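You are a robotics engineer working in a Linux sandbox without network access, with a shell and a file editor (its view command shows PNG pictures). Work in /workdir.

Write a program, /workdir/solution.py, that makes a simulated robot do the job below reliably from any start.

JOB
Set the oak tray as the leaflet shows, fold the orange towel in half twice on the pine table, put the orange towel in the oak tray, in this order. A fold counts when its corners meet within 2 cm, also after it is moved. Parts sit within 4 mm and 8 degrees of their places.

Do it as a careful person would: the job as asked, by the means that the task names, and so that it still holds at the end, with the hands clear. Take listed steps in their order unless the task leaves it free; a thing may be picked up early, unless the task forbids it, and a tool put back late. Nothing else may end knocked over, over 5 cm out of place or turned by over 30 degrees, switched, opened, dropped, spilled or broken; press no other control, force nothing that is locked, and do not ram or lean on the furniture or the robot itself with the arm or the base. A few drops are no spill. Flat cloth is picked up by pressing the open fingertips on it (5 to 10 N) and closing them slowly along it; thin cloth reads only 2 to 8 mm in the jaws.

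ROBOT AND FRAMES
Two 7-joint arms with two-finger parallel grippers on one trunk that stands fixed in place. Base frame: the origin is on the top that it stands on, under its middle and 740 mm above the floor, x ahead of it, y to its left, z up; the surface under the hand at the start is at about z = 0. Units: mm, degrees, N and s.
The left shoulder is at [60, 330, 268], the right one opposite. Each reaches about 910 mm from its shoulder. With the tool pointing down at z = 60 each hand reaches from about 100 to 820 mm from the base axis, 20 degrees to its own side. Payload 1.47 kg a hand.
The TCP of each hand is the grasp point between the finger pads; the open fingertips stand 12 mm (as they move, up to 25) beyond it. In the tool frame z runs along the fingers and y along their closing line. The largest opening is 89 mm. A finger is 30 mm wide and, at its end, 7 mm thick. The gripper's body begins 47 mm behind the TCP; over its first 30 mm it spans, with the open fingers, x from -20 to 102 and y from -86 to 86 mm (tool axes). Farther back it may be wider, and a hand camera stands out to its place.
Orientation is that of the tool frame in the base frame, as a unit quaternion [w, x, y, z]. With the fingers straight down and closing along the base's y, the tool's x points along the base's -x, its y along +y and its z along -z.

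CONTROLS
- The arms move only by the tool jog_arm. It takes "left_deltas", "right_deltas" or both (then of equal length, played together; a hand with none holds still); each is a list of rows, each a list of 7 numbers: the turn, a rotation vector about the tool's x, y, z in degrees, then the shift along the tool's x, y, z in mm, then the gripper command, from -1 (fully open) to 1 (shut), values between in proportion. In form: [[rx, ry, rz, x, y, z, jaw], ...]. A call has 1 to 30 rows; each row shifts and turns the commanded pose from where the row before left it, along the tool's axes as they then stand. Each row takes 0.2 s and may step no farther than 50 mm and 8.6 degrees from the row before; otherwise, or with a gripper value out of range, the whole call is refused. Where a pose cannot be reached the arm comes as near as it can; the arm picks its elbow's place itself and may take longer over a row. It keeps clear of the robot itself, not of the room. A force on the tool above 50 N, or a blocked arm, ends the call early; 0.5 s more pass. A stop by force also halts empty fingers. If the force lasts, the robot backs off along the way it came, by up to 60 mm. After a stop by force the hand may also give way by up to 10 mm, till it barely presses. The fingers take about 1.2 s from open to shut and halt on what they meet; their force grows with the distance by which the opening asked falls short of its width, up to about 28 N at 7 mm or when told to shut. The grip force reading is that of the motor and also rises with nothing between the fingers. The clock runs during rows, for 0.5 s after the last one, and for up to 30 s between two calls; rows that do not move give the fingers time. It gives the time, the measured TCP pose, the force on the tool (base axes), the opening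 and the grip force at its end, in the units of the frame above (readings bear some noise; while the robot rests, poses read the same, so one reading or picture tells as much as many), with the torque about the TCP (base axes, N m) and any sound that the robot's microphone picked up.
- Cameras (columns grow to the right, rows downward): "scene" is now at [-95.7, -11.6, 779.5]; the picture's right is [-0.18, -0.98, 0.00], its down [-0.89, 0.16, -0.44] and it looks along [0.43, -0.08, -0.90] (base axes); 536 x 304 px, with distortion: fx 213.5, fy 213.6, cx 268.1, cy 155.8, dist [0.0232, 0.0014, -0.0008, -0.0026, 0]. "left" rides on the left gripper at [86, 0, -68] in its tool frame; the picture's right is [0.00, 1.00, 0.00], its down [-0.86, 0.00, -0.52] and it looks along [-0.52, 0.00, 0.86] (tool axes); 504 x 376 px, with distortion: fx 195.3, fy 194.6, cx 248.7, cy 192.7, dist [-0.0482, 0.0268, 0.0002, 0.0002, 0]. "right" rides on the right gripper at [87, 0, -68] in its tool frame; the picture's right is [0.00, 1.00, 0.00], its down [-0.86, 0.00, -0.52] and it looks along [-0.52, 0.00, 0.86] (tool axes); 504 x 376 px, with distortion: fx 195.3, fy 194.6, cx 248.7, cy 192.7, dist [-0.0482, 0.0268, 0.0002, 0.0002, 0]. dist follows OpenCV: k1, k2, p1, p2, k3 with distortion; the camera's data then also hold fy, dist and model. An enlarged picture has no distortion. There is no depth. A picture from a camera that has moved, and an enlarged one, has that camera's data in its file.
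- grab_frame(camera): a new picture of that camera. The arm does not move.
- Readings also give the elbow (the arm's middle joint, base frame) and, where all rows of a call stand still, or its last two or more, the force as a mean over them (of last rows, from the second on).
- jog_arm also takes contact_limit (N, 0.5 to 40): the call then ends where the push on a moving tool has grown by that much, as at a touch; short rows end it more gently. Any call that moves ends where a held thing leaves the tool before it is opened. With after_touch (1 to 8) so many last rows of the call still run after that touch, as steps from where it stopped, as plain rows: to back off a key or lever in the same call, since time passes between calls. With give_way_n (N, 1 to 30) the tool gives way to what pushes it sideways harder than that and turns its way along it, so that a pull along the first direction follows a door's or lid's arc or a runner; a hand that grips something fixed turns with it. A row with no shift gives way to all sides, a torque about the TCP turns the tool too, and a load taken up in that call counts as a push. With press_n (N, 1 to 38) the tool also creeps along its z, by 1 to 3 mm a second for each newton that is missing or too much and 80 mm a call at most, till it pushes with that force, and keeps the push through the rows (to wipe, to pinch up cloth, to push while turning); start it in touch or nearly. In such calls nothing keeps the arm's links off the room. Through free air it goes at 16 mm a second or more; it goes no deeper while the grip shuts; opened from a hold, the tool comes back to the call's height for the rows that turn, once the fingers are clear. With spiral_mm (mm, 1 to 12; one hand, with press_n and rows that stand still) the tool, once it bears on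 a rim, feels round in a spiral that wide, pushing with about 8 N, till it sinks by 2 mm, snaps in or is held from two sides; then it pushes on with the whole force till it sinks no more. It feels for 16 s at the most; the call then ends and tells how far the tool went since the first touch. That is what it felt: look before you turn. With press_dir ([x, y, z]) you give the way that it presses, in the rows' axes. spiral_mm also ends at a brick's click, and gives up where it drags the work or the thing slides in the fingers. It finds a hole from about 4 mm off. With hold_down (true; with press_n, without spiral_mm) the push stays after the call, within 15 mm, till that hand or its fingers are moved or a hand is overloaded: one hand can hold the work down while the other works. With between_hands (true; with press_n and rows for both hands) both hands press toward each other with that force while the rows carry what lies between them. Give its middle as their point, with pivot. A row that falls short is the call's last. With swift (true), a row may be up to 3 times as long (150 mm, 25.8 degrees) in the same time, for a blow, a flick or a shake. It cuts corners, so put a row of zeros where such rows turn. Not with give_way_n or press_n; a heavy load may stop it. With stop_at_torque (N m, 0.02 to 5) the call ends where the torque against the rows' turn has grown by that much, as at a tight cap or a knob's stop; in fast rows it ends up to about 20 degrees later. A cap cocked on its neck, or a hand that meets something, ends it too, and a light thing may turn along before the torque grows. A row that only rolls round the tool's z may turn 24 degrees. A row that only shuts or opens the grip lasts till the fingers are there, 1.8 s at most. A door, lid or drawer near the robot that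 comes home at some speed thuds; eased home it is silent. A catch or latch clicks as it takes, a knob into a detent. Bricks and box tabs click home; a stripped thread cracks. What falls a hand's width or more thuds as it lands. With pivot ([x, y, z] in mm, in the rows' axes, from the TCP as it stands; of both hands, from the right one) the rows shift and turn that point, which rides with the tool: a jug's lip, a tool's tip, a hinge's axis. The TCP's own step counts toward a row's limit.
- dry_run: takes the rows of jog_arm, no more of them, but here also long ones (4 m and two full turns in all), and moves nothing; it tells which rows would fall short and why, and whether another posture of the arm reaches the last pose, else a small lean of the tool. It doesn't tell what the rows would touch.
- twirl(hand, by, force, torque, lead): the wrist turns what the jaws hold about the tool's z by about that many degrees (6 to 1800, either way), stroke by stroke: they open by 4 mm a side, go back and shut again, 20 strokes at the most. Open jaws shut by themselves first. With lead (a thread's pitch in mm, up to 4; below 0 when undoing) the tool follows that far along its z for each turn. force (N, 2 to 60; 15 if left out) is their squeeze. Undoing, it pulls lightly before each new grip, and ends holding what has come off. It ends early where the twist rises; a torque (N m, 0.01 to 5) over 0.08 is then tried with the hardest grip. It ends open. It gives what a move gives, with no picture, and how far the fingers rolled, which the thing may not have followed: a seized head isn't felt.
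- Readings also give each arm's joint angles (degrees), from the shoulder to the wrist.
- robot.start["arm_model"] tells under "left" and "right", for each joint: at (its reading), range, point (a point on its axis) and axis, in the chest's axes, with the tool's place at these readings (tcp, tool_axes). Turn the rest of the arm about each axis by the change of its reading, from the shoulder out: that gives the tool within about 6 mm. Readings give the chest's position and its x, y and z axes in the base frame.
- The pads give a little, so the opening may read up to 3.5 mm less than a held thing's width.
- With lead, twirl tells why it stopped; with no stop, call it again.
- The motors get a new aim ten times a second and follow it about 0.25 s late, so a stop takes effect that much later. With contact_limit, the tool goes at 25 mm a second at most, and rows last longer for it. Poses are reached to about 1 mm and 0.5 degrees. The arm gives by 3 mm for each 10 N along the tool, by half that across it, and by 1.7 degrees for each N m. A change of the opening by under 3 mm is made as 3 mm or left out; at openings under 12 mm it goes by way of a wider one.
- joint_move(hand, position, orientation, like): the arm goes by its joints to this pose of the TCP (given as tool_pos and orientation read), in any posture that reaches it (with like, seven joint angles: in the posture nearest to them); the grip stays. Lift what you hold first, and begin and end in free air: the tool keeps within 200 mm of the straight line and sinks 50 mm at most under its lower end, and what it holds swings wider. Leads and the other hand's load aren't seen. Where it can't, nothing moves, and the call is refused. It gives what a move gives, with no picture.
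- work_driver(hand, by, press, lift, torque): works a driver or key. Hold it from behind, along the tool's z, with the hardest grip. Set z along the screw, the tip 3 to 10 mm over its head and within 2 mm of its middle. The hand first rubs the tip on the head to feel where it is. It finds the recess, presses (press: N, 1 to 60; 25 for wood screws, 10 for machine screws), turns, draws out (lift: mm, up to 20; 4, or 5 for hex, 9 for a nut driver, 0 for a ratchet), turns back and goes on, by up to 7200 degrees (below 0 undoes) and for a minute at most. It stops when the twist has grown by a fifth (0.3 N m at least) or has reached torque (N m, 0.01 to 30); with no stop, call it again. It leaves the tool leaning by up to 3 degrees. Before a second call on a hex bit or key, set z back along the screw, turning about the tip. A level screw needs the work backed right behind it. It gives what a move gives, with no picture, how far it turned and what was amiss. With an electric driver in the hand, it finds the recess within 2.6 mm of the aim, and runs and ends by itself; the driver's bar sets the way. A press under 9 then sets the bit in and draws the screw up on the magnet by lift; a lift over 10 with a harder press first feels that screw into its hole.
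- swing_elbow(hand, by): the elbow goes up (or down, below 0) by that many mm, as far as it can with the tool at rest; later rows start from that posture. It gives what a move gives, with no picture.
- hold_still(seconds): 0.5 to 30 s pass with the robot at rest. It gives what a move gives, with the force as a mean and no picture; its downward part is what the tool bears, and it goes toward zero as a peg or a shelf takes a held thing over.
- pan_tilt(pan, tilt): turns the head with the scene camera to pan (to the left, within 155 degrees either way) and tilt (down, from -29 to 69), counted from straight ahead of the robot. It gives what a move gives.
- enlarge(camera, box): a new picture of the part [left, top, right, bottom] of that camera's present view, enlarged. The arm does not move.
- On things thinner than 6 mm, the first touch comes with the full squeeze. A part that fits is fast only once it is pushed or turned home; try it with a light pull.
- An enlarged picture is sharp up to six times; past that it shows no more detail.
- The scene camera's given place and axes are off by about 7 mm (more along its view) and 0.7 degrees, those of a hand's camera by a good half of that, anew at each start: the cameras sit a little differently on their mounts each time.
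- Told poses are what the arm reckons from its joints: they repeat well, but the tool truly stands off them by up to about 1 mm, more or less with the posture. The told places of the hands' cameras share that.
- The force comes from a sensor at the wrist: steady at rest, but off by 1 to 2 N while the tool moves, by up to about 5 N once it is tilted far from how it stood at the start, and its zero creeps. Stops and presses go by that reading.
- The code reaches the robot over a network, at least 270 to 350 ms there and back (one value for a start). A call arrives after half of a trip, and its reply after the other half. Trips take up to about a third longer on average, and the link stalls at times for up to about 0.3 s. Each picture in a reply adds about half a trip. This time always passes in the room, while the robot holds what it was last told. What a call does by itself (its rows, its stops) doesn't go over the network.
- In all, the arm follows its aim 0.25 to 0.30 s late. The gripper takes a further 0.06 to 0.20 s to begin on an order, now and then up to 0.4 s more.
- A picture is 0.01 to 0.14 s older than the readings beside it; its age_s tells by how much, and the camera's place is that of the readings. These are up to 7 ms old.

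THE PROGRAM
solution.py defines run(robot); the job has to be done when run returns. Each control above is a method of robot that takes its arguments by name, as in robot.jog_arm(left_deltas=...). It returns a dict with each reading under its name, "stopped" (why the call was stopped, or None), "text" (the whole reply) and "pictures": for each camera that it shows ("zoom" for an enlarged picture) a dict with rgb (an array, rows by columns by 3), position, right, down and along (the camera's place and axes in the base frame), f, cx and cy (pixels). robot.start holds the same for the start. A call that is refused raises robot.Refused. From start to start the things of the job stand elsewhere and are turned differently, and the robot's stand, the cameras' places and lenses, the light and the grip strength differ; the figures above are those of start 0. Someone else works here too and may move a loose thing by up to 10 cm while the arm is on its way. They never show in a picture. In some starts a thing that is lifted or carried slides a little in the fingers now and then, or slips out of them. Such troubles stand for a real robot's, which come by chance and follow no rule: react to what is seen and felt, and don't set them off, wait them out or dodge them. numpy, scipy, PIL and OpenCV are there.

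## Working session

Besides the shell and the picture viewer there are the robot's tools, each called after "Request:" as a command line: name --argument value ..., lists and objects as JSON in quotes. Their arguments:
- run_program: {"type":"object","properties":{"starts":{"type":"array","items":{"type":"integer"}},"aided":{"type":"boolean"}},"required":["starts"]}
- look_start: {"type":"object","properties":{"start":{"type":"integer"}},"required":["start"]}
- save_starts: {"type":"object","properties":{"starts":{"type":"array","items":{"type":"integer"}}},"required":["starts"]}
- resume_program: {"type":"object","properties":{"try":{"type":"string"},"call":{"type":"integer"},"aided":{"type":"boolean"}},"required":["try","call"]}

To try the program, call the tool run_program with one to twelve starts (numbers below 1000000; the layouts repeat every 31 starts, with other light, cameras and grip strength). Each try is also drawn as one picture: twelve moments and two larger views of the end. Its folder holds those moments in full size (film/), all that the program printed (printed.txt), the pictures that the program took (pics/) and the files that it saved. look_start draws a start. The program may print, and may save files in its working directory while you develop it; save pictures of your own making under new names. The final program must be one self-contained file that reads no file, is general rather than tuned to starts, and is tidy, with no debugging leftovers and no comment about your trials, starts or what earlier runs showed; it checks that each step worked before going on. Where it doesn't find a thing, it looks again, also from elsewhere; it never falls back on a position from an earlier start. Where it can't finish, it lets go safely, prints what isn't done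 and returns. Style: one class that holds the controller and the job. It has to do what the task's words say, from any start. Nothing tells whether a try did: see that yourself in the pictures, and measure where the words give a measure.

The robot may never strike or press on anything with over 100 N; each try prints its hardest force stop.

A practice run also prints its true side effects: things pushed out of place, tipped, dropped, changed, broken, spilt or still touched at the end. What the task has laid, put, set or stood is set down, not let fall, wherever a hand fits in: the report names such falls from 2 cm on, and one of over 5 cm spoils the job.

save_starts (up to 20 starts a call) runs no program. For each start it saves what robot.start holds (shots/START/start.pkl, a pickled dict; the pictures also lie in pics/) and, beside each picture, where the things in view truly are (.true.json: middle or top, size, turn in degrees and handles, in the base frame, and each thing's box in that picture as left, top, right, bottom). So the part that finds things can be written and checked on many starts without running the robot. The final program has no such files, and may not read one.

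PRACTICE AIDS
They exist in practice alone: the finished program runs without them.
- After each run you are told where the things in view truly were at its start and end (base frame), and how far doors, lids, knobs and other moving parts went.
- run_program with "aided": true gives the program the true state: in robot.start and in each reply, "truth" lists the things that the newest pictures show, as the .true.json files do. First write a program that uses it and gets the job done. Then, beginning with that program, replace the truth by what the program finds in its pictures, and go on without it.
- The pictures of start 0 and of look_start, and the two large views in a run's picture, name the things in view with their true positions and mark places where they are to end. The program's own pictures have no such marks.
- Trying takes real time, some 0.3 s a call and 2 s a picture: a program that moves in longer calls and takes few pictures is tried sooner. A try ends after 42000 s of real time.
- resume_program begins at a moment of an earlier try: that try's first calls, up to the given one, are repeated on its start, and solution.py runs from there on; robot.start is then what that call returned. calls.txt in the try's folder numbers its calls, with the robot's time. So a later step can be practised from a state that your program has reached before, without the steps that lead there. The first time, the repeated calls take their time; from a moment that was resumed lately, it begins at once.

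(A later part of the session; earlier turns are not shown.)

```bash
cd /workdir && wc -l src/*.py && ls runs | tail -15
```

```text
  164 src/0_geometry.py
  335 src/1_vision.py
  116 src/2_cloth.py
   97 src/3_arm.py
  331 src/4_control.py
  259 src/5_tray.py
  445 src/6_towel.py
   32 src/7_job.py
    5 src/9_main.py
 1784 total
103_start5005
103_start5006
103_start5020
105_start4994
105_start4995
105_start4997
105_start4998
105_start4999
105_start5001
105_start5003
105_start5004
105_start5007
105_start5008
105_start5009
105_start5010
```

```bash
cd /workdir && cat src/0_geometry.py src/1_vision.py
```

```text
"""Sets the oak tray as the leaflet shows, folds the orange towel twice and lays it in the tray.

Lengths are mm, angles degrees. A pose is a pair (position, axes) in the base frame.
"""
import contextlib
import itertools

import cv2
import numpy as np
from scipy.ndimage import gaussian_filter1d, minimum_filter1d
from scipy.optimize import least_squares
from scipy.signal import correlate
from scipy.spatial import KDTree
from scipy.spatial.transform import Rotation

SHOULDER = {"left": np.array([60.0, 330.0, 268.0]), "right": np.array([60.0, -330.0, 268.0])}
SIDE = {"left": -1, "right": 1}
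FULL_OPEN = 88.8
TOWEL = 395, 275
AHEAD, LEFT, UP = np.eye(3)


class Setback(Exception):
    """A step did not work; it may be tried again."""


# ---------------------------------------------------------------- geometry

def other(hand):
    return "left" if hand == "right" else "right"


def rot(vector):
    return Rotation.from_rotvec(vector, degrees=True).as_matrix()


def rotvec(matrix):
    return Rotation.from_matrix(matrix).as_rotvec(degrees=True)


def norm(v):
    return np.linalg.norm(v, axis=-1)


def unit(v):
    return np.asarray(v, float) / np.maximum(norm(v), 1e-9)[..., None]


def bearing(v):
    return float(np.degrees(np.arctan2(v[1], v[0])))


def toward(angle):
    return np.array([np.cos(np.radians(angle)), np.sin(np.radians(angle)), 0.0])


def angle_between(a, b):
    return np.degrees(np.arccos(np.clip((unit(a) * unit(b)).sum(-1), -1, 1)))


def swing(a, b):
    """The shortest rotation vector that takes direction a to b."""
    return unit(np.cross(a, b)) * angle_between(a, b)


def wrap(angle, period=360):
    return (angle + period / 2) % period - period / 2


def at(p, z):
    return np.array([p[0], p[1], z], float)


def placed(pose, points):
    return pose[0] + np.asarray(points, float) @ pose[1].T


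def within(pose, points):
    return (np.asarray(points, float) - pose[0]) @ pose[1]


def compose(outer, inner):
    return placed(outer, inner[0]), outer[1] @ inner[1]


def inverse(pose):
    return -pose[0] @ pose[1], pose[1].T


def raised(pose, by):
    return pose[0] + by * UP, pose[1]


def levelled(axes):
    """The nearest axes with which a part stands or lies on a level."""
    return rot(swing(axes[:, 2], at(axes[:, 2], 0) if abs(axes[2, 2]) < 0.7 else UP)) @ axes


def attitude(heading, lean=0.0, lean_to=0.0):
    """Tool axes with the camera side at `heading` and the fingers leaning from straight down toward `lean_to`."""
    return rot(np.cross(toward(lean_to), UP) * lean) @ rot(UP * heading) @ np.diag([1.0, -1.0, -1.0])


def carrying(along, lean):
    """Tool axes that hold the folded towel by its corners, its short edge at `along` and its diagonal downward."""
    return rot(toward(along + 25) * lean) @ attitude(along + 25, 33, along + 25)


def outstretched(rise, lean, heading=0.0):
    """Tool axes with the fingers leaning to the left and then raised toward the front."""
    return rot(UP * heading) @ rot(LEFT * -rise) @ attitude(0, lean, 90)


def split(axes):
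    """The heading of tool axes and their lean as a rotation vector."""
    lean = swing(-UP, axes[:, 2])
    return bearing(rot(-lean) @ axes[:, 0]), lean


def tip_length(width):
    """How far the fingertips stand beyond the TCP at this opening."""
    return float(np.interp(width, [0, 20, 30, 40, 50, 70, FULL_OPEN], [24.5, 25.1, 24.8, 24.1, 22.7, 18.6, 12.1]))


def spot(point, axes, z):
    """The pose that puts the shut fingertips over `point`, their lowest edge at height z."""
    return at(point, z + 10 * abs(axes[2, 0]) + 4 * abs(axes[2, 1])) - 25 * axes[:, 2], axes


def ring(z, x, y=None, corner=None):
    """A circle of radius x, or a rounded rectangle with half sides x and y, at height z."""
    y, corner = (x, x) if y is None else (y, corner)
    angles = np.radians(np.arange(5, 360, 10))
    c, s = np.cos(angles), np.sin(angles)
    return np.c_[np.sign(c) * (x - corner) + corner * c, np.sign(s) * (y - corner) + corner * s, np.full(36, z)]


def along_loop(loop, count):
    """Evenly spaced points round a closed polygon, and its direction at each."""
    sides = np.roll(loop, -1, 0) - loop
    ends = np.cumsum(norm(sides))
    marks = (np.arange(count) + 0.5) * ends[-1] / count
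    i = np.searchsorted(ends, marks)
    return loop[i] + sides[i] - unit(sides[i]) * (ends[i] - marks)[:, None], unit(sides[i])


def hand_pieces(width):
    """Convex pieces of the fingers and the gripper's body, in tool axes."""
    tip, half = tip_length(width), width / 2
    pad = [(x, half + y, tip - back) for back, wide, thick in ((0, 10, 7), (30, 15, 14))
           for x in (-wide, wide) for y in (0, thick)]
    link = pad[4:] + [(x, y, -47) for x in (-17, 17) for y in (0.7 * half, 0.5 * half + 64)]
    body = list(itertools.product((-20, 40), (-60, 60), (-47, -77)))
    return [np.array(piece) * [1, side, 1] for piece in (pad, link) for side in (1, -1)] + [np.array(body, float)]


def hand_cloud(width):
    """Points spread through the fingers, the gripper's body, the camera and the wrist, in tool axes."""
    rest = [((40, 102), (-22, 22), (-47, -95)), ((-42, 42), (-42, 42), (-105, -200))]
    pieces = hand_pieces(width) + [np.array(list(itertools.product(*spans))) for spans in rest]
    return np.concatenate([np.linspace(a, b, 4) for piece in pieces for a, b in itertools.combinations(piece, 2)])


SIDEWAYS = attitude(80, 75, 80)


# ---------------------------------------------------------------- the things of the job

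class Shape:
    """A rigid thing: convex pieces, its colour as a streak in chroma, the ways it can lie, and rims of hollows."""

    def __init__(self, pieces, colour, stances, rims=(), round_=False, hollow=True):
        self.pieces, self.points = pieces, np.concatenate(pieces)
        self.colour, self.rims, self.round = colour, rims, round_
        self.stances, self.hollow = stances, hollow

    def rest_height(self, axes):
        return -(self.points @ axes[2]).min()

    def distance(self, pose, points):
        """How far points are from the thing's bounding cylinder or box; below zero inside."""
        low, high = self.points.min(0), self.points.max(0)
        local = within(pose, points) - (low + high) / 2
        beyond = abs(local) - (high - low) / 2
        if self.round:
            beyond = np.stack([norm(local[..., :2]) - high[0], beyond[..., 2]], -1)
        return norm(np.maximum(beyond, 0)) + np.minimum(beyond.max(-1), 0)

    def outline(self, pose, eye, count):
        """Points on the visible edges, their outward normals across the line of sight, and which are rims."""
        look = unit(pose[0] - eye)
        across = np.linalg.svd(look[None])[2][1:]

        def flat(points):
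            return np.float32((points - eye) @ across.T / ((points - eye) @ look)[:, None])

        pieces = [placed(pose, piece) for piece in self.pieces]
        hulls = [piece[cv2.convexHull(flat(piece), returnPoints=False)[:, 0]] for piece in pieces]
        loops = hulls + [placed(pose, rim) for rim in self.rims if look @ pose[1][:, 2] < -0.2]
        lengths = [norm(np.roll(loop, 1, 0) - loop).sum() for loop in loops]
        found = []
        for i, loop in enumerate(loops):
            points, tangents = along_loop(loop, max(8, round(count * lengths[i] / sum(lengths))))
            normals = unit(np.cross(tangents, points - eye))
            normals *= np.sign((normals * (points - points.mean(0))).sum())
            for point, normal, q in zip(points, normals, flat(points).tolist()):
                if i >= len(hulls) or all(cv2.pointPolygonTest(flat(h), q, False) < 0 for h in hulls if h is not loop):
                    found.append((point, normal, i >= len(hulls)))
        return [np.array(column) for column in zip(*found)]


def stack(*rings):
    return np.concatenate([ring(*r) for r in rings])


def box(*spans):
    return np.array(list(itertools.product(*spans)), float)


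def turned(step, span=360, tipped=(0, 0, 0)):
    return [rot(UP * yaw) @ rot(tipped) for yaw in range(0, span, step)]


def bottle(colour):
    body, cap = stack((-36, 13), (-34, 14.5), (16.5, 14.5), (22, 9.5)), stack((23, 11.2), (34.5, 11.2), (36, 9.5))
    return Shape([body, cap], colour, turned(360) + turned(20, tipped=90 * LEFT), round_=True)


# The well that the leaflet gives each part, in the tray's frame: x, y, and its radius or half sides
WELLS = {"yellow": (92, 107, 15.7), "pink": (92, 68, 15.7), "teal": (92, 29, 15.7), "crock": (92, -20, 24),
         "dish": (92, -92.5, 28, 39, 0.1)}
TRAY_FLOOR, WELL_TOP, TRAY_RIM, BAY_MIDDLE = 6, 18, 24, (-37, 0, 0)
BAY_RIM = np.array([(x, 131 * side, z) for side in (1, -1)
                    for x, z in ((53, WELL_TOP), (53, TRAY_RIM), (-126, TRAY_RIM))[::side]])
WHITE = [(-0.01, -0.02), (0.05, 0.08), 0.05]
SHAPES = {
    "yellow": bottle([(0.03, 0.5), (0.2, 1.0), 0.06]),
    "pink": bottle([(0.12, -0.02), (0.42, 0.06), 0.07]),
    "teal": bottle([(-0.3, 0.02), (-0.7, 0.05), 0.09]),
    "crock": Shape([stack((-23, 21), (-13, 22.5), (12, 22.5), (23, 20))], [(-0.15, -0.18), (0.25, -0.4), 0.09],
                   turned(360) + turned(30, tipped=90 * LEFT), [ring(22, 15.5)], round_=True),
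    "cork": Shape([stack((-2.5, 19), (8, 19), (10.5, 17)), stack((-10.5, 14), (-2.5, 15))],
                  [(0.15, 0.38), (0.35, 0.66), 0.05], turned(360), [ring(9, 18.2)], round_=True, hollow=False),
    "dish": Shape([stack((-12, 25.5, 36, 7.5), (11, 27, 38, 8), (12, 26, 37, 7))], WHITE, turned(12, 180),
                  [ring(12, 23, 34, 3)]),
    "soap": Shape([stack((-11, 14, 25, 3), (-6, 17, 28, 6.5), (6, 17, 28, 6.5), (11, 14, 25, 3))],
                  [(-0.05, 0.25), (-0.08, 0.7), 0.06], turned(15, 180) + turned(15, 180, 90 * LEFT)),
    "tray": Shape([box((-135, 53), (-140, 140), (0, TRAY_RIM)), box((53, 135), (-140, 140), (0, WELL_TOP))],
                  [(0.18, 0.33), (0.36, 0.52), 0.07], turned(3),
                  [ring(WELL_TOP, *well[2:]) + at(well, 0) for well in WELLS.values()] + [BAY_RIM]),
    "board": Shape([box((-42.5, 42.5), (-220, 220), (0, 8))], [(0.22, 0.2), (0.42, 0.42), 0.05], turned(2, 180)),
    "leaflet": Shape([np.r_[box([94], (-210, 210), [2]), box([-51], (-210, 210), [265])]], WHITE,
                     [rot(UP * yaw) for yaw in range(-12, 13, 2)]),
}
PITCH = 4
GRID = np.stack(np.meshgrid(np.arange(100, 780, PITCH), np.arange(-660, 600, PITCH), 0.0, indexing="ij"), -1)[:, :, 0]
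PARTS = ("yellow", "pink", "teal", "crock", "cork", "dish", "soap")  # in the leaflet's order
BRIGHT_PARTS = ("yellow", "pink", "teal", "crock", "soap")


# ---------------------------------------------------------------- vision

class View:
    """A picture with its camera, corrected by the camera's offset on its mount."""

    def __init__(self, picture, mount, hidden=()):
        self.told = np.array(picture["position"]), np.c_[picture["right"], picture["down"], picture["along"]]
        self.focal = np.array([picture["f"], picture.get("fy", picture["f"])])
        self.middle = np.array([picture["cx"], picture["cy"]])
        self.dist = np.array(picture.get("dist", np.zeros(5)), float)
        self.rgb = np.ascontiguousarray(picture["rgb"])
        self.lab = cv2.cvtColor(cv2.GaussianBlur(np.float32(self.rgb) / 255, (0, 0), 0.6), cv2.COLOR_RGB2Lab)
        self.lab[..., 0] *= 0.7
        self.chroma = -np.diff(np.log(np.float32(self.rgb) + 8))
        self.likenesses = {}
        self.remount(mount)
        self.clear = np.ones(self.rgb.shape[:2], np.uint8)
        for piece in hidden:
            self.hide(piece)

    def remount(self, mount):
        self.pose = compose(self.told, (mount[:3], rot(mount[3:])))

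    def hide(self, piece):
        """Marks what a convex piece covers as not seen."""
        piece = piece[within(self.pose, piece)[:, 2] > 5]
        if len(piece) > 2:
            hull = cv2.convexHull(np.int32(self.project(piece)))
            cv2.fillConvexPoly(self.clear, hull, 0)
            cv2.polylines(self.clear, [hull], True, 0, int(self.focal[0] / 20))

    def project(self, points):
        local = within(self.pose, points)
        x, y = np.moveaxis(np.clip(local[..., :2] / np.maximum(local[..., 2:], 1), -2, 2), -1, 0)
        k1, k2, p1, p2, k3 = self.dist
        r2 = x * x + y * y
        gain = 1 + r2 * (k1 + r2 * (k2 + r2 * k3)) + 2 * (p1 * y + p2 * x)
        return np.stack([x * gain + p2 * r2, y * gain + p1 * r2], -1) * self.focal + self.middle

    def sight(self, pixels):
        """Unit lines of sight in the camera's axes."""
        matrix = np.r_[np.c_[np.diag(self.focal), self.middle], [UP]]
        flat = cv2.undistortPoints(np.float64(pixels).reshape(-1, 1, 2), matrix, self.dist)[:, 0]
        return unit(np.c_[flat, np.ones(len(flat))])

    def likeness(self, colour):
        key = str(colour)
        if key not in self.likenesses:
            offset, streak = self.chroma - np.float32(colour[0]), np.float32(colour[1]) - np.float32(colour[0])
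            off = norm(offset - np.clip(offset @ streak / (streak @ streak), 0, 1)[..., None] * streak)
            self.likenesses[key] = np.float32(1 / (1 + (off / colour[2] / 1.3) ** 4))
        return self.likenesses[key]

    def redness(self):
        """Red over green, allowing for the way the camera bleaches bright colours."""
        red, green, _ = cv2.split(cv2.GaussianBlur(np.float32(self.rgb), (0, 0), 0.6))
        return np.log((red + 20) / (green + 20)) / (1 - (red / 310) ** 2)


def sample(image, pixels):
    return cv2.remap(image, np.float32(pixels), None, cv2.INTER_LINEAR)


def calibrate(views):
    """The mount offset of a hand camera that makes matched features of its views agree."""
    sift = cv2.SIFT_create(1500, contrastThreshold=0.015, enable_precise_upscale=True)
    features, pairs = [], []
    for view in views:
        keys, codes = sift.detectAndCompute(cv2.cvtColor(view.rgb, cv2.COLOR_RGB2GRAY), view.clear)
        features.append((view.told, view.sight([key.pt for key in keys]), codes))
    for (first, a, a_codes), (second, b, b_codes) in itertools.combinations(features, 2):
        good = [m for m, n in cv2.BFMatcher().knnMatch(a_codes, b_codes, k=2) if m.distance < 0.8 * n.distance]
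        if good and norm(first[0] - second[0]) > 40:
            pairs.append((first, second, a[[m.queryIdx for m in good]], b[[m.trainIdx for m in good]]))

    def misses(mount):
        out, turn = [], rot(mount[3:])
        for first, second, a, b in pairs:
            a, b = a @ (first[1] @ turn).T, b @ (second[1] @ turn).T
            base = placed(first, mount[:3]) - placed(second, mount[:3])
            out.append((np.cross(base, a) * b).sum(1) / np.hypot(norm(np.cross(base, a)), norm(np.cross(base, b))))
        return np.concatenate(out) * views[0].focal[0]

    mount = np.zeros(6)
    for gate, scale in ((10, 2), (3, 0.5), (1.2, 0.3)):
        kept = abs(misses(mount)) < gate
        mount = least_squares(lambda m: np.r_[misses(m)[kept], m[:3] / 13, m[3:] / 1.3], mount,
                              loss="cauchy", f_scale=scale).x
    return mount


def agreement(shape, views, pose, shifts, turns, slack, count):
    """How well the shape's edges match the views, from 0 to 1, for each of many small changes of a pose."""
    total, weight = 0, 0
    for view in views:
        points, normals, rim = shape.outline(pose, view.pose[0], count)
        outward = view.project(points + normals) - view.project(points)
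        pixels = view.project(pose[0] + shifts[:, None] + (points - pose[0]) @ turns.transpose(0, 2, 1))
        inner, outer = pixels - max(slack, 2.5) * outward, pixels + max(slack, 2.5) * outward
        step = sample(view.lab, pixels + slack * outward) - sample(view.lab, pixels - slack * outward)
        like = view.likeness(shape.colour)
        inside, outside = sample(like, inner), sample(like, outer)
        contrast = np.where(rim, np.maximum(step[..., 0] * (1 if shape.hollow else -1), 0), norm(step))
        colour = np.where(rim, 0.3 + 0.7 * outside, (0.3 + 0.7 * inside) * (1 - 0.6 * outside))
        seen = sample(view.clear, inner) & sample(view.clear, outer)
        total = total + (seen * colour * contrast / (contrast + 6)).mean(1)
        weight = weight + seen.mean(1)
    return total / np.maximum(weight, (0.7 if shape.points.max() < 50 else 0.3) * min(len(views), 3))


def refine(shape, views, pose, shift, turn, frame=np.eye(3), rounds=12):
    """Anneals a pose within the given spreads along and about the axes of `frame`; gives its score and itself."""
    random, count = np.random.default_rng(0), 90 + 30 * len(shape.rims)
    for scale in np.geomspace(1, 0.1, rounds):
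        steps = random.normal(size=(160, 6)) * scale * np.r_[shift, turn]
        shifts, turns = steps[:, :3] @ frame.T, steps[:, 3:] @ frame.T
        if shape.round:
            turns -= np.outer(turns @ pose[1][:, 2], pose[1][:, 2])
        scores = agreement(shape, views, pose, shifts, rot(turns), max(0.7, scale * max(shift)), count)
        best = np.argsort(-scores)[:8]
        pose = pose[0] + shifts[best].mean(0), rot(turns[best].mean(0)) @ pose[1]
    return agreement(shape, views, pose, np.zeros((1, 3)), np.eye(3)[None], 1.5, count)[0], pose


def settle(name, views, pose, spread):
    """Refines a pose that may be about `spread` mm off; gives its score and itself."""
    shape = SHAPES[name]
    if name not in PARTS:
        return refine(shape, views, pose, [spread, spread, 3 * (name == "tray")], [0, 0, spread / 3])
    flat = refine(shape, views, (pose[0], levelled(pose[1])), [spread] * 3, [0, 0, 2 * spread])
    tilted = refine(shape, views, flat[1], [2] * 3, [8] * 3)
    return tilted if tilted[0] > flat[0] + 0.04 else flat


def colour_vote(colour, views, points):
    """The share of the views that show the colour at each point."""
    pixels = [view.project(points) for view in views]
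    seen = [sample(view.clear, px) for view, px in zip(views, pixels)]
    likes = [sample(view.likeness(colour), px) for view, px in zip(views, pixels)]
    return np.float32((np.array(likes) * seen).sum(0) / (np.sum(seen, 0) + 0.5))


def blur(image, spread):
    return cv2.GaussianBlur(image, (0, 0), spread)


def expanse(colour, views):
    """The spots of the grid in or beside a patch of the colour that is larger than any of the parts."""
    _, labels, stats, _ = cv2.connectedComponentsWithStats(np.uint8(colour_vote(colour, views, GRID + 20 * UP) > 0.45))
    large = (stats[labels, cv2.CC_STAT_AREA] * PITCH ** 2 > 9000) & (labels > 0)
    return cv2.dilate(np.uint8(large), None, iterations=4)


def part_guesses(shape, views):
    """For each way a small part can lie: the height of its middle, and how much each spot looks like a blob of it."""
    votes = {}
    for axes in shape.stances:
        height = round(shape.rest_height(axes) + 5)
        if height not in votes:
            vote = colour_vote(shape.colour, views, GRID + height * UP)
            votes[height] = blur(vote, 2) - 0.7 * blur(vote, 8)
        yield axes, height, votes[height]


def edge_guesses(shape, views):
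    """For each turn of a large thing: how well its low edges line up with those seen, at each spot."""
    points, normals, _ = shape.outline((np.zeros(3), np.eye(3)), 1e4 * UP, 500)
    points, normals = points[points[:, 2] < 30], normals[points[:, 2] < 30]
    edges, seen = 0, 0.5
    for view in views:
        pixels = view.project(GRID + np.median(points[:, 2]) * UP)
        clear = cv2.erode(sample(view.clear, pixels), None)
        dx, dy = np.gradient(sample(blur(view.lab, 1), pixels), axis=(0, 1))
        doubled = ((dx + 1j * dy) ** 2).sum(-1)
        edges, seen = edges + clear * doubled / (abs(doubled) + 6), seen + clear
    for axes in shape.stances:
        template = np.zeros((131, 131), complex)
        cells = np.int32(np.round(points @ axes[:2].T / PITCH)) + 65
        np.add.at(template, tuple(cells.T), (normals @ axes[:2].T @ [1, 1j]) ** 2)
        yield axes, 0, correlate(edges / seen, template, "same").real


def search(name, views, allowed):
    """The best match of a thing among the allowed spots of the grid: its score and pose."""
    shape, small = SHAPES[name], name in PARTS
    too_large = expanse(shape.colour, views) * (name in BRIGHT_PARTS)
    guesses, found = [], []
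    for axes, height, vote in (part_guesses if small else edge_guesses)(shape, views):
        vote = (vote * (1 - 0.7 * too_large))[allowed]
        best = np.argsort(-vote)[:400 if small else 60]
        guesses.append((vote[best[0]], GRID[allowed][best] + height * UP, axes))

    def merit(score, pose):
        afloat = abs(pose[0][2] - shape.rest_height(pose[1]) - 25) > 33
        return score - 0.2 * afloat - 0.2 * too_large.flat[norm(GRID - at(pose[0], 0)).argmin()]

    for _, spots, axes in sorted(guesses, key=lambda guess: -guess[0])[:24]:
        while len(spots):
            near = norm(spots - spots[0]) < 60
            scores = agreement(shape, views, (spots[0], axes), spots[near] - spots[0], np.eye(3)[None], 3,
                               32 if small else 100)
            pose = spots[near][scores.argmax()], axes
            found.append((merit(scores.max(), pose), pose))
            spots = spots[~near]
    shortlist = []
    for _, pose in sorted(found, key=lambda match: -match[0]):
        alike = sum(norm(pose[0] - position) < 40 and np.allclose(pose[1][2], axes[2]) for position, axes in shortlist)
        if len(shortlist) < 8 and alike < (2 if small else 3):
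            shortlist.append(pose)
    best = max((settle(name, views, pose, 4) for pose in shortlist), key=lambda match: merit(*match))
    return merit(*best), best[1]


def locate(name, views, expected, allowed):
    """The match of a thing at its expected pose. One that is weak or not upright has to hold against others nearby."""
    score, pose = settle(name, views, expected, 4)
    if score < 0.55 or angle_between(pose[1][:, 2], UP) > 2:
        rival = search(name, views, allowed & (norm(GRID - at(expected[0], 0)) < 110))
        if rival[0] > score + 0.08 * (score > 0.3 and norm(rival[1][0] - pose[0]) > 10):
            return rival
    return score, pose


def fit_wells(view, pose, wells, height_free):
    """The tray's pose that lays the rims of these wells on the steps in brightness of one view."""
    loops = [along_loop(ring(WELL_TOP, *well[2:]) + at(well, 0), 3 * round(well[2])) for well in wells]
    points, tangents = map(np.concatenate, zip(*loops))
    normals, spread = np.cross(tangents, UP), np.array([3, 3, 3 * height_free, 0.5])
    random, best, middle = np.random.default_rng(0), np.zeros(4), points.mean(0)
    for scale in np.geomspace(1, 0.06, 16):
        trials = best + random.normal(size=(300, 4)) * scale * spread
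        turns, middles = rot(np.outer(-trials[:, 3], UP)), middle + trials[:, None, :3]
        sides = [view.project(placed(pose, (points - middle + side * max(0.8, 2 * scale) * normals) @ turns + middles))
                 for side in (1, -1)]
        step = sample(view.lab, sides[0])[..., 0] - sample(view.lab, sides[1])[..., 0]
        scores = (sample(view.clear, sides[0]) * sample(view.clear, sides[1]) * step / (abs(step) + 8)).sum(1)
        best = trials[np.argsort(-scores)[:12]].mean(0)
    turn = rot(UP * best[3])
    return compose(pose, (best[:3] + middle - turn @ middle, turn))
```

```bash
cd /workdir && cat src/2_cloth.py src/3_arm.py
```

```text
def cloth_patch(redness, share):
    """The largest patch that is redder than wood, cut off at a share of its own redness: its mask and its border."""
    level, mask, border = 0.52, np.zeros(redness.shape, bool), np.zeros((1, 2), np.int32)
    for _ in range(2):
        loops = cv2.findContours(cv2.morphologyEx(np.uint8(redness > level), cv2.MORPH_OPEN, np.ones((3, 3))),
                                 cv2.RETR_EXTERNAL, cv2.CHAIN_APPROX_NONE)[0]
        if loops:
            border = max(loops, key=cv2.contourArea)[:, 0]
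            mask = cv2.fillPoly(np.zeros(redness.shape, np.uint8), [border], 1) > 0
            level = share * np.median(redness[mask])
    return mask, border


class Outline:
    """The border of the towel on a level, where all views that show a spot agree on its colour."""
    SPOTS = np.stack(np.meshgrid(np.arange(250, 800, 1.5), np.arange(-560, 660, 1.5), 0.0, indexing="ij"), -1)[:, :, 0]

    def __init__(self, views, height, allowed, share=0.54):
        pixels = [view.project(self.SPOTS + height * UP) for view in views]
        seen = np.array([sample(view.clear, px) for view, px in zip(views, pixels)]) > 0
        redness = np.where(seen, [sample(view.redness(), px) for view, px in zip(views, pixels)], 9).min(0)
        mask, border = cloth_patch(redness * (seen.any(0) & allowed), share)
        self.inside, self.area = self.SPOTS[::3, ::3][mask[::3, ::3]], 1.5 ** 2 * mask.sum()
        if self.area < 4000:
            raise Setback("the towel is not to be seen")
        loop = gaussian_filter1d(self.SPOTS[border[:, 1], border[:, 0]], 1.2, axis=0, mode="wrap")
        self.points = along_loop(loop, int(norm(np.roll(loop, 1, 0) - loop).sum() / 2) + 1)[0]
        self.middle = (self.points.min(0) + self.points.max(0)) / 2

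    def tips(self):
        """The corners, sharpest first: each one's point, the direction into the cloth, and its angle."""
        back, ahead = (unit(np.roll(self.points, shift, 0) - self.points) for shift in (14, -14))
        angles = np.where(np.cross(ahead, back)[:, 2] > 0, angle_between(ahead, back), 180)
        sharp = np.flatnonzero((angles < 135) & (angles == minimum_filter1d(angles, 25, mode="wrap")))
        return [(self.points[i], bearing(ahead[i] + back[i]), angles[i]) for i in sharp[np.argsort(angles[sharp])]]

    def frame(self, along):
        """The pose and half sizes of the rectangle round the cloth, its x axis the long side nearest to `along`."""
        middle, sides, angle = cv2.minAreaRect(np.float32(self.points[:, :2]))
        angle = along + wrap(angle + 90 * (sides[1] > sides[0]) - along, 180)
        return (at(middle, 0), rot(UP * angle)), np.array([max(sides), min(sides)]) / 2

    def tip_near(self, point, widest=135):
        tips = [tip for tip in self.tips() if tip[2] < widest and norm(tip[0] - point) < 100]
        return min(tips, key=lambda tip: norm(tip[0] - point), default=(point, 0, 180))

    def corner(self, along, *signs):
        """The tip nearest to that corner of the frame whose x and y have these signs."""
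        pose, half = self.frame(along)
        return self.tip_near(placed(pose, at(half * signs, 0)))

    def crossing(self, axis, level):
        """Where a line of constant x (axis 0) or y (axis 1) enters and leaves the cloth."""
        along = self.points[np.argsort(abs(self.points[:, axis] - level))[:36], 1 - axis]
        return np.percentile(along, [25, 75])


def seam(views, tip, end):
    """How clearly the shadow of an edge runs over the cloth, from a tip toward another one."""
    ways = np.array([toward(angle) for angle in bearing(end - tip) + np.arange(-12, 12, 0.25)])
    points, scores = tip + 7 * UP + np.arange(140, 290, 3)[:, None] * ways[:, None], []
    for view in views:
        pixels = view.project(points)
        light = sample(view.lab, pixels)[..., 0]
        dark = (np.minimum(light[:-8], light[8:]) - light[4:-4]).clip(0, 2) * sample(view.clear, pixels)[4:-4]
        scores.append(cv2.dilate(dark, np.ones((5, 1))).mean(1).max())
    return max(scores)


def stagger(view, corner, along):
    """How far the folded towel's top layer ends short of those under it, by the shadow at its edge.

    The view is from above the towel's end, whose edge runs at `along` toward the corners.
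    """
    spots = np.stack(np.meshgrid(np.arange(-24, -10), np.arange(-20, 60, 0.5), 22, indexing="ij"), -1)[:, :, 0]
    pixels = view.project(placed((corner, rot(UP * along)), spots))
    red, light = (gaussian_filter1d(sample(image, pixels).mean(0), 2, order=1)
                  for image in (view.redness(), view.lab[..., 0]))
    end = red[:80].argmax()
    return light[end + 10:end + 70].argmax() / 2 + 6.7


def far_edge(views):
    """The x at which all views show the table's top to end."""
    spots = np.stack(np.meshgrid(np.arange(600, 900), np.arange(-450, 400, 10), 0.0, indexing="ij"), -1)[:, :, 0]
    steps, seen = 0, 20
    for view in views:
        near, far = (view.project(spots + side * AHEAD) for side in (-2.5, 2.5))
        step = norm(sample(view.lab, near) - sample(view.lab, far))
        clear = sample(view.clear, near) & sample(view.clear, far)
        steps, seen = steps + (clear * step / (step + 15)).sum(1), seen + clear.sum(1)
    return spots[(steps / seen).argmax(), 0, 0] + 2


def hanging_patch(view):
    """The pixels of the cloth that hangs into a view from above, with its paler rims."""
    redness = view.redness() * view.clear
    labels = cv2.connectedComponents(np.uint8(redness > 0.38))[1]
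    return np.argwhere(np.isin(labels, labels[3][minimum_filter1d(redness[3], 5) > 0.5]))[:, ::-1]


def lowest_corner(views):
    """The lowest point of a hanging cloth, where the lines of sight to it meet; None if a view doesn't show it."""
    eyes, crossers = [], []
    for view in views:
        pixels = hanging_patch(view)
        if len(pixels) < 150:
            return None
        rays = view.sight(pixels) @ view.pose[1].T
        slopes = rays[:, 2] / np.maximum(rays @ unit(at(view.pose[1][:, 2], 0)), 0.05)
        ray = unit(rays[slopes < slopes.min() + 0.008].mean(0))
        eyes.append(view.pose[0])
        crossers.append(np.eye(3) - np.outer(ray, ray))
    return np.linalg.lstsq(np.concatenate(crossers), np.concatenate([c @ e for c, e in zip(crossers, eyes)]))[0]


# ---------------------------------------------------------------- arm kinematics

class Arm:
    """One arm's kinematics, worked out for many postures (rows of joint angles) at once."""

    def __init__(self, hand, model):
        self.hand = hand
        self.zero, self.range, self.points, self.axes, self.tcp = (
            np.array(model[key], float) for key in ("at", "range", "point", "axis", "tcp"))
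        self.range[3, 0] = 23  # the controller stretches the elbow no farther
        self.comfort = self.range.copy()  # keeps the upper arm off the trunk and the wrist off its singularity
        self.comfort[[0, 1, 5], [0, 1, 0]] = -15, 66 if hand == "right" else 52, 3
        self.tool_axes = np.array(model["tool_axes"]).T
        self.leaflet = np.array([[0.0, 0.0, -1e4]])

    def forward(self, postures):
        turn, shift, points, axes = np.eye(3)[None].repeat(len(postures), 0), SHOULDER[self.hand] * UP, [], []
        for point, axis, change in zip(self.points, self.axes, (postures - self.zero).T):
            points.append(turn @ point + shift)
            axes.append(turn @ axis)
            turn = turn @ rot(change[:, None] * axis)
            shift = points[-1] - turn @ point
        return turn @ self.tcp + shift, turn @ self.tool_axes, np.stack(points, 1), np.stack(axes, 1)

    def reach(self, postures, pose, rounds):
        """The least joint changes toward a pose, as the robot's own controller makes them, and what is left."""
        postures = postures.copy()
        for _ in range(rounds):
            tcp, tool, points, axes = self.forward(postures)
            miss = np.c_[pose[0] - tcp, rotvec(pose[1] @ tool.transpose(0, 2, 1))]
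            rates = np.concatenate([np.radians(np.cross(axes, tcp[:, None] - points)), axes], 2)
            damped = rates.transpose(0, 2, 1) @ rates + 1e-3 * np.eye(6)
            step = (rates @ np.linalg.solve(damped, miss[..., None]))[..., 0]
            postures += step / np.maximum(1, abs(step).max(1, keepdims=True) / 25)
        return postures, abs(miss).max(1)

    def postures(self, pose):
        out = bearing(pose[0] - SHOULDER[self.hand])
        roll = SIDE[self.hand] * wrap(out - split(pose[1])[0])
        seeds = np.array([[first, second, 0.8 * wrap(SIDE[self.hand] * out - first), 100, fifth, 50, roll - fifth]
                          for first in range(10, 171, 10) for second in (-85, -35, 40) for fifth in (-80, 0, 80)])
        found, miss = self.reach(seeds, pose, 16)
        found = wrap(found[miss < 0.5])
        found = found[(found[:, 0] > 0) & (self.margin(found) > 0)]
        return found[np.unique(np.round(found / 4), axis=0, return_index=True)[1]]

    def room(self, postures):
        """The least margin to the leaflet or the table."""
        tcp, tool, points, axes = self.forward(postures)
        along, inward = SIDE[self.hand] * axes[:, 2], SIDE[self.hand] * axes[:, 1]
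        sheet = (self.leaflet - points[0, 0]).T
        a, b, c = along @ sheet, inward @ sheet, np.cross(along, inward) @ sheet
        upper_arm = np.sqrt((a - a.clip(0, 290)) ** 2 + (b - b.clip(0, 85)) ** 2 + c ** 2).min(1) - 62
        links = np.stack([points[:, 3], points[:, [3, 5]].mean(1), points[:, 5], points[:, 6] - 97 * tool[:, :, 2]], 1)
        forearm = norm(links[:, :, None] - self.leaflet).min((1, 2)) - 75
        wrist = norm((tcp - 130 * tool[:, :, 2])[:, None] - self.leaflet).min(1) - 50
        return np.min([upper_arm, forearm, wrist, links[..., 2].min(1) - 140], 0)

    def margin(self, postures):
        """The least margin to a joint's stop, which counts heavily once it is used up, or to the end of its comfort.

        The right arm, which reaches across, has little margin once its elbow is no longer free to swing outward.
        """
        hard, soft = (np.minimum(postures - low, high - postures).min(1)
                      for low, high in (self.range.T, self.comfort.T))
        if self.hand == "right":
            soft = np.minimum(soft, np.maximum(36 - postures[:, 1], 0.5))
        return np.minimum(10 * (hard - 1), soft)

    def rehearse(self, postures, poses):
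        """The least room, and the least margin to a joint's stop, on the way through the poses from each posture."""
        margins, used_up = [], np.minimum(self.margin(postures), 0)
        for pose in poses:
            postures, miss = self.reach(postures, pose, 3)
            margins.append([self.room(postures), np.where(miss > 3, -miss - 20, self.margin(postures) - used_up)])
        return np.min(margins, 0)


def coordinates(hand, pose, roll=0.0):
    """A pose as position, heading and lean, the heading unwound to where the wrist can roll."""
    heading, lean = split(pose[1])
    middle = bearing(pose[0] - SHOULDER[hand]) - SIDE[hand] * roll
    return np.r_[pose[0], middle + wrap(heading - middle), lean]


def tracks(starts, paths, step, turn):
    """Each hand's path cut into small steps, the hands passing their waypoints together."""
    rows = {hand: [starts[hand]] for hand in paths}
    for goals in zip(*paths.values()):
        ends = {hand: coordinates(hand, goal) for hand, goal in zip(paths, goals)}
        gaps = [ends[hand] - rows[hand][-1] for hand in paths]
        count = int(max(max(norm(gap[:3]) / step, (abs(gap[3]) + norm(gap[4:])) / turn) for gap in gaps)) + 1
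        for hand in paths:
            rows[hand] += list(np.linspace(rows[hand][-1], ends[hand], count + 1)[1:])
    return {hand: [(row[:3], rot(row[4:]) @ attitude(row[3])) for row in rows[hand]] for hand in paths}
```

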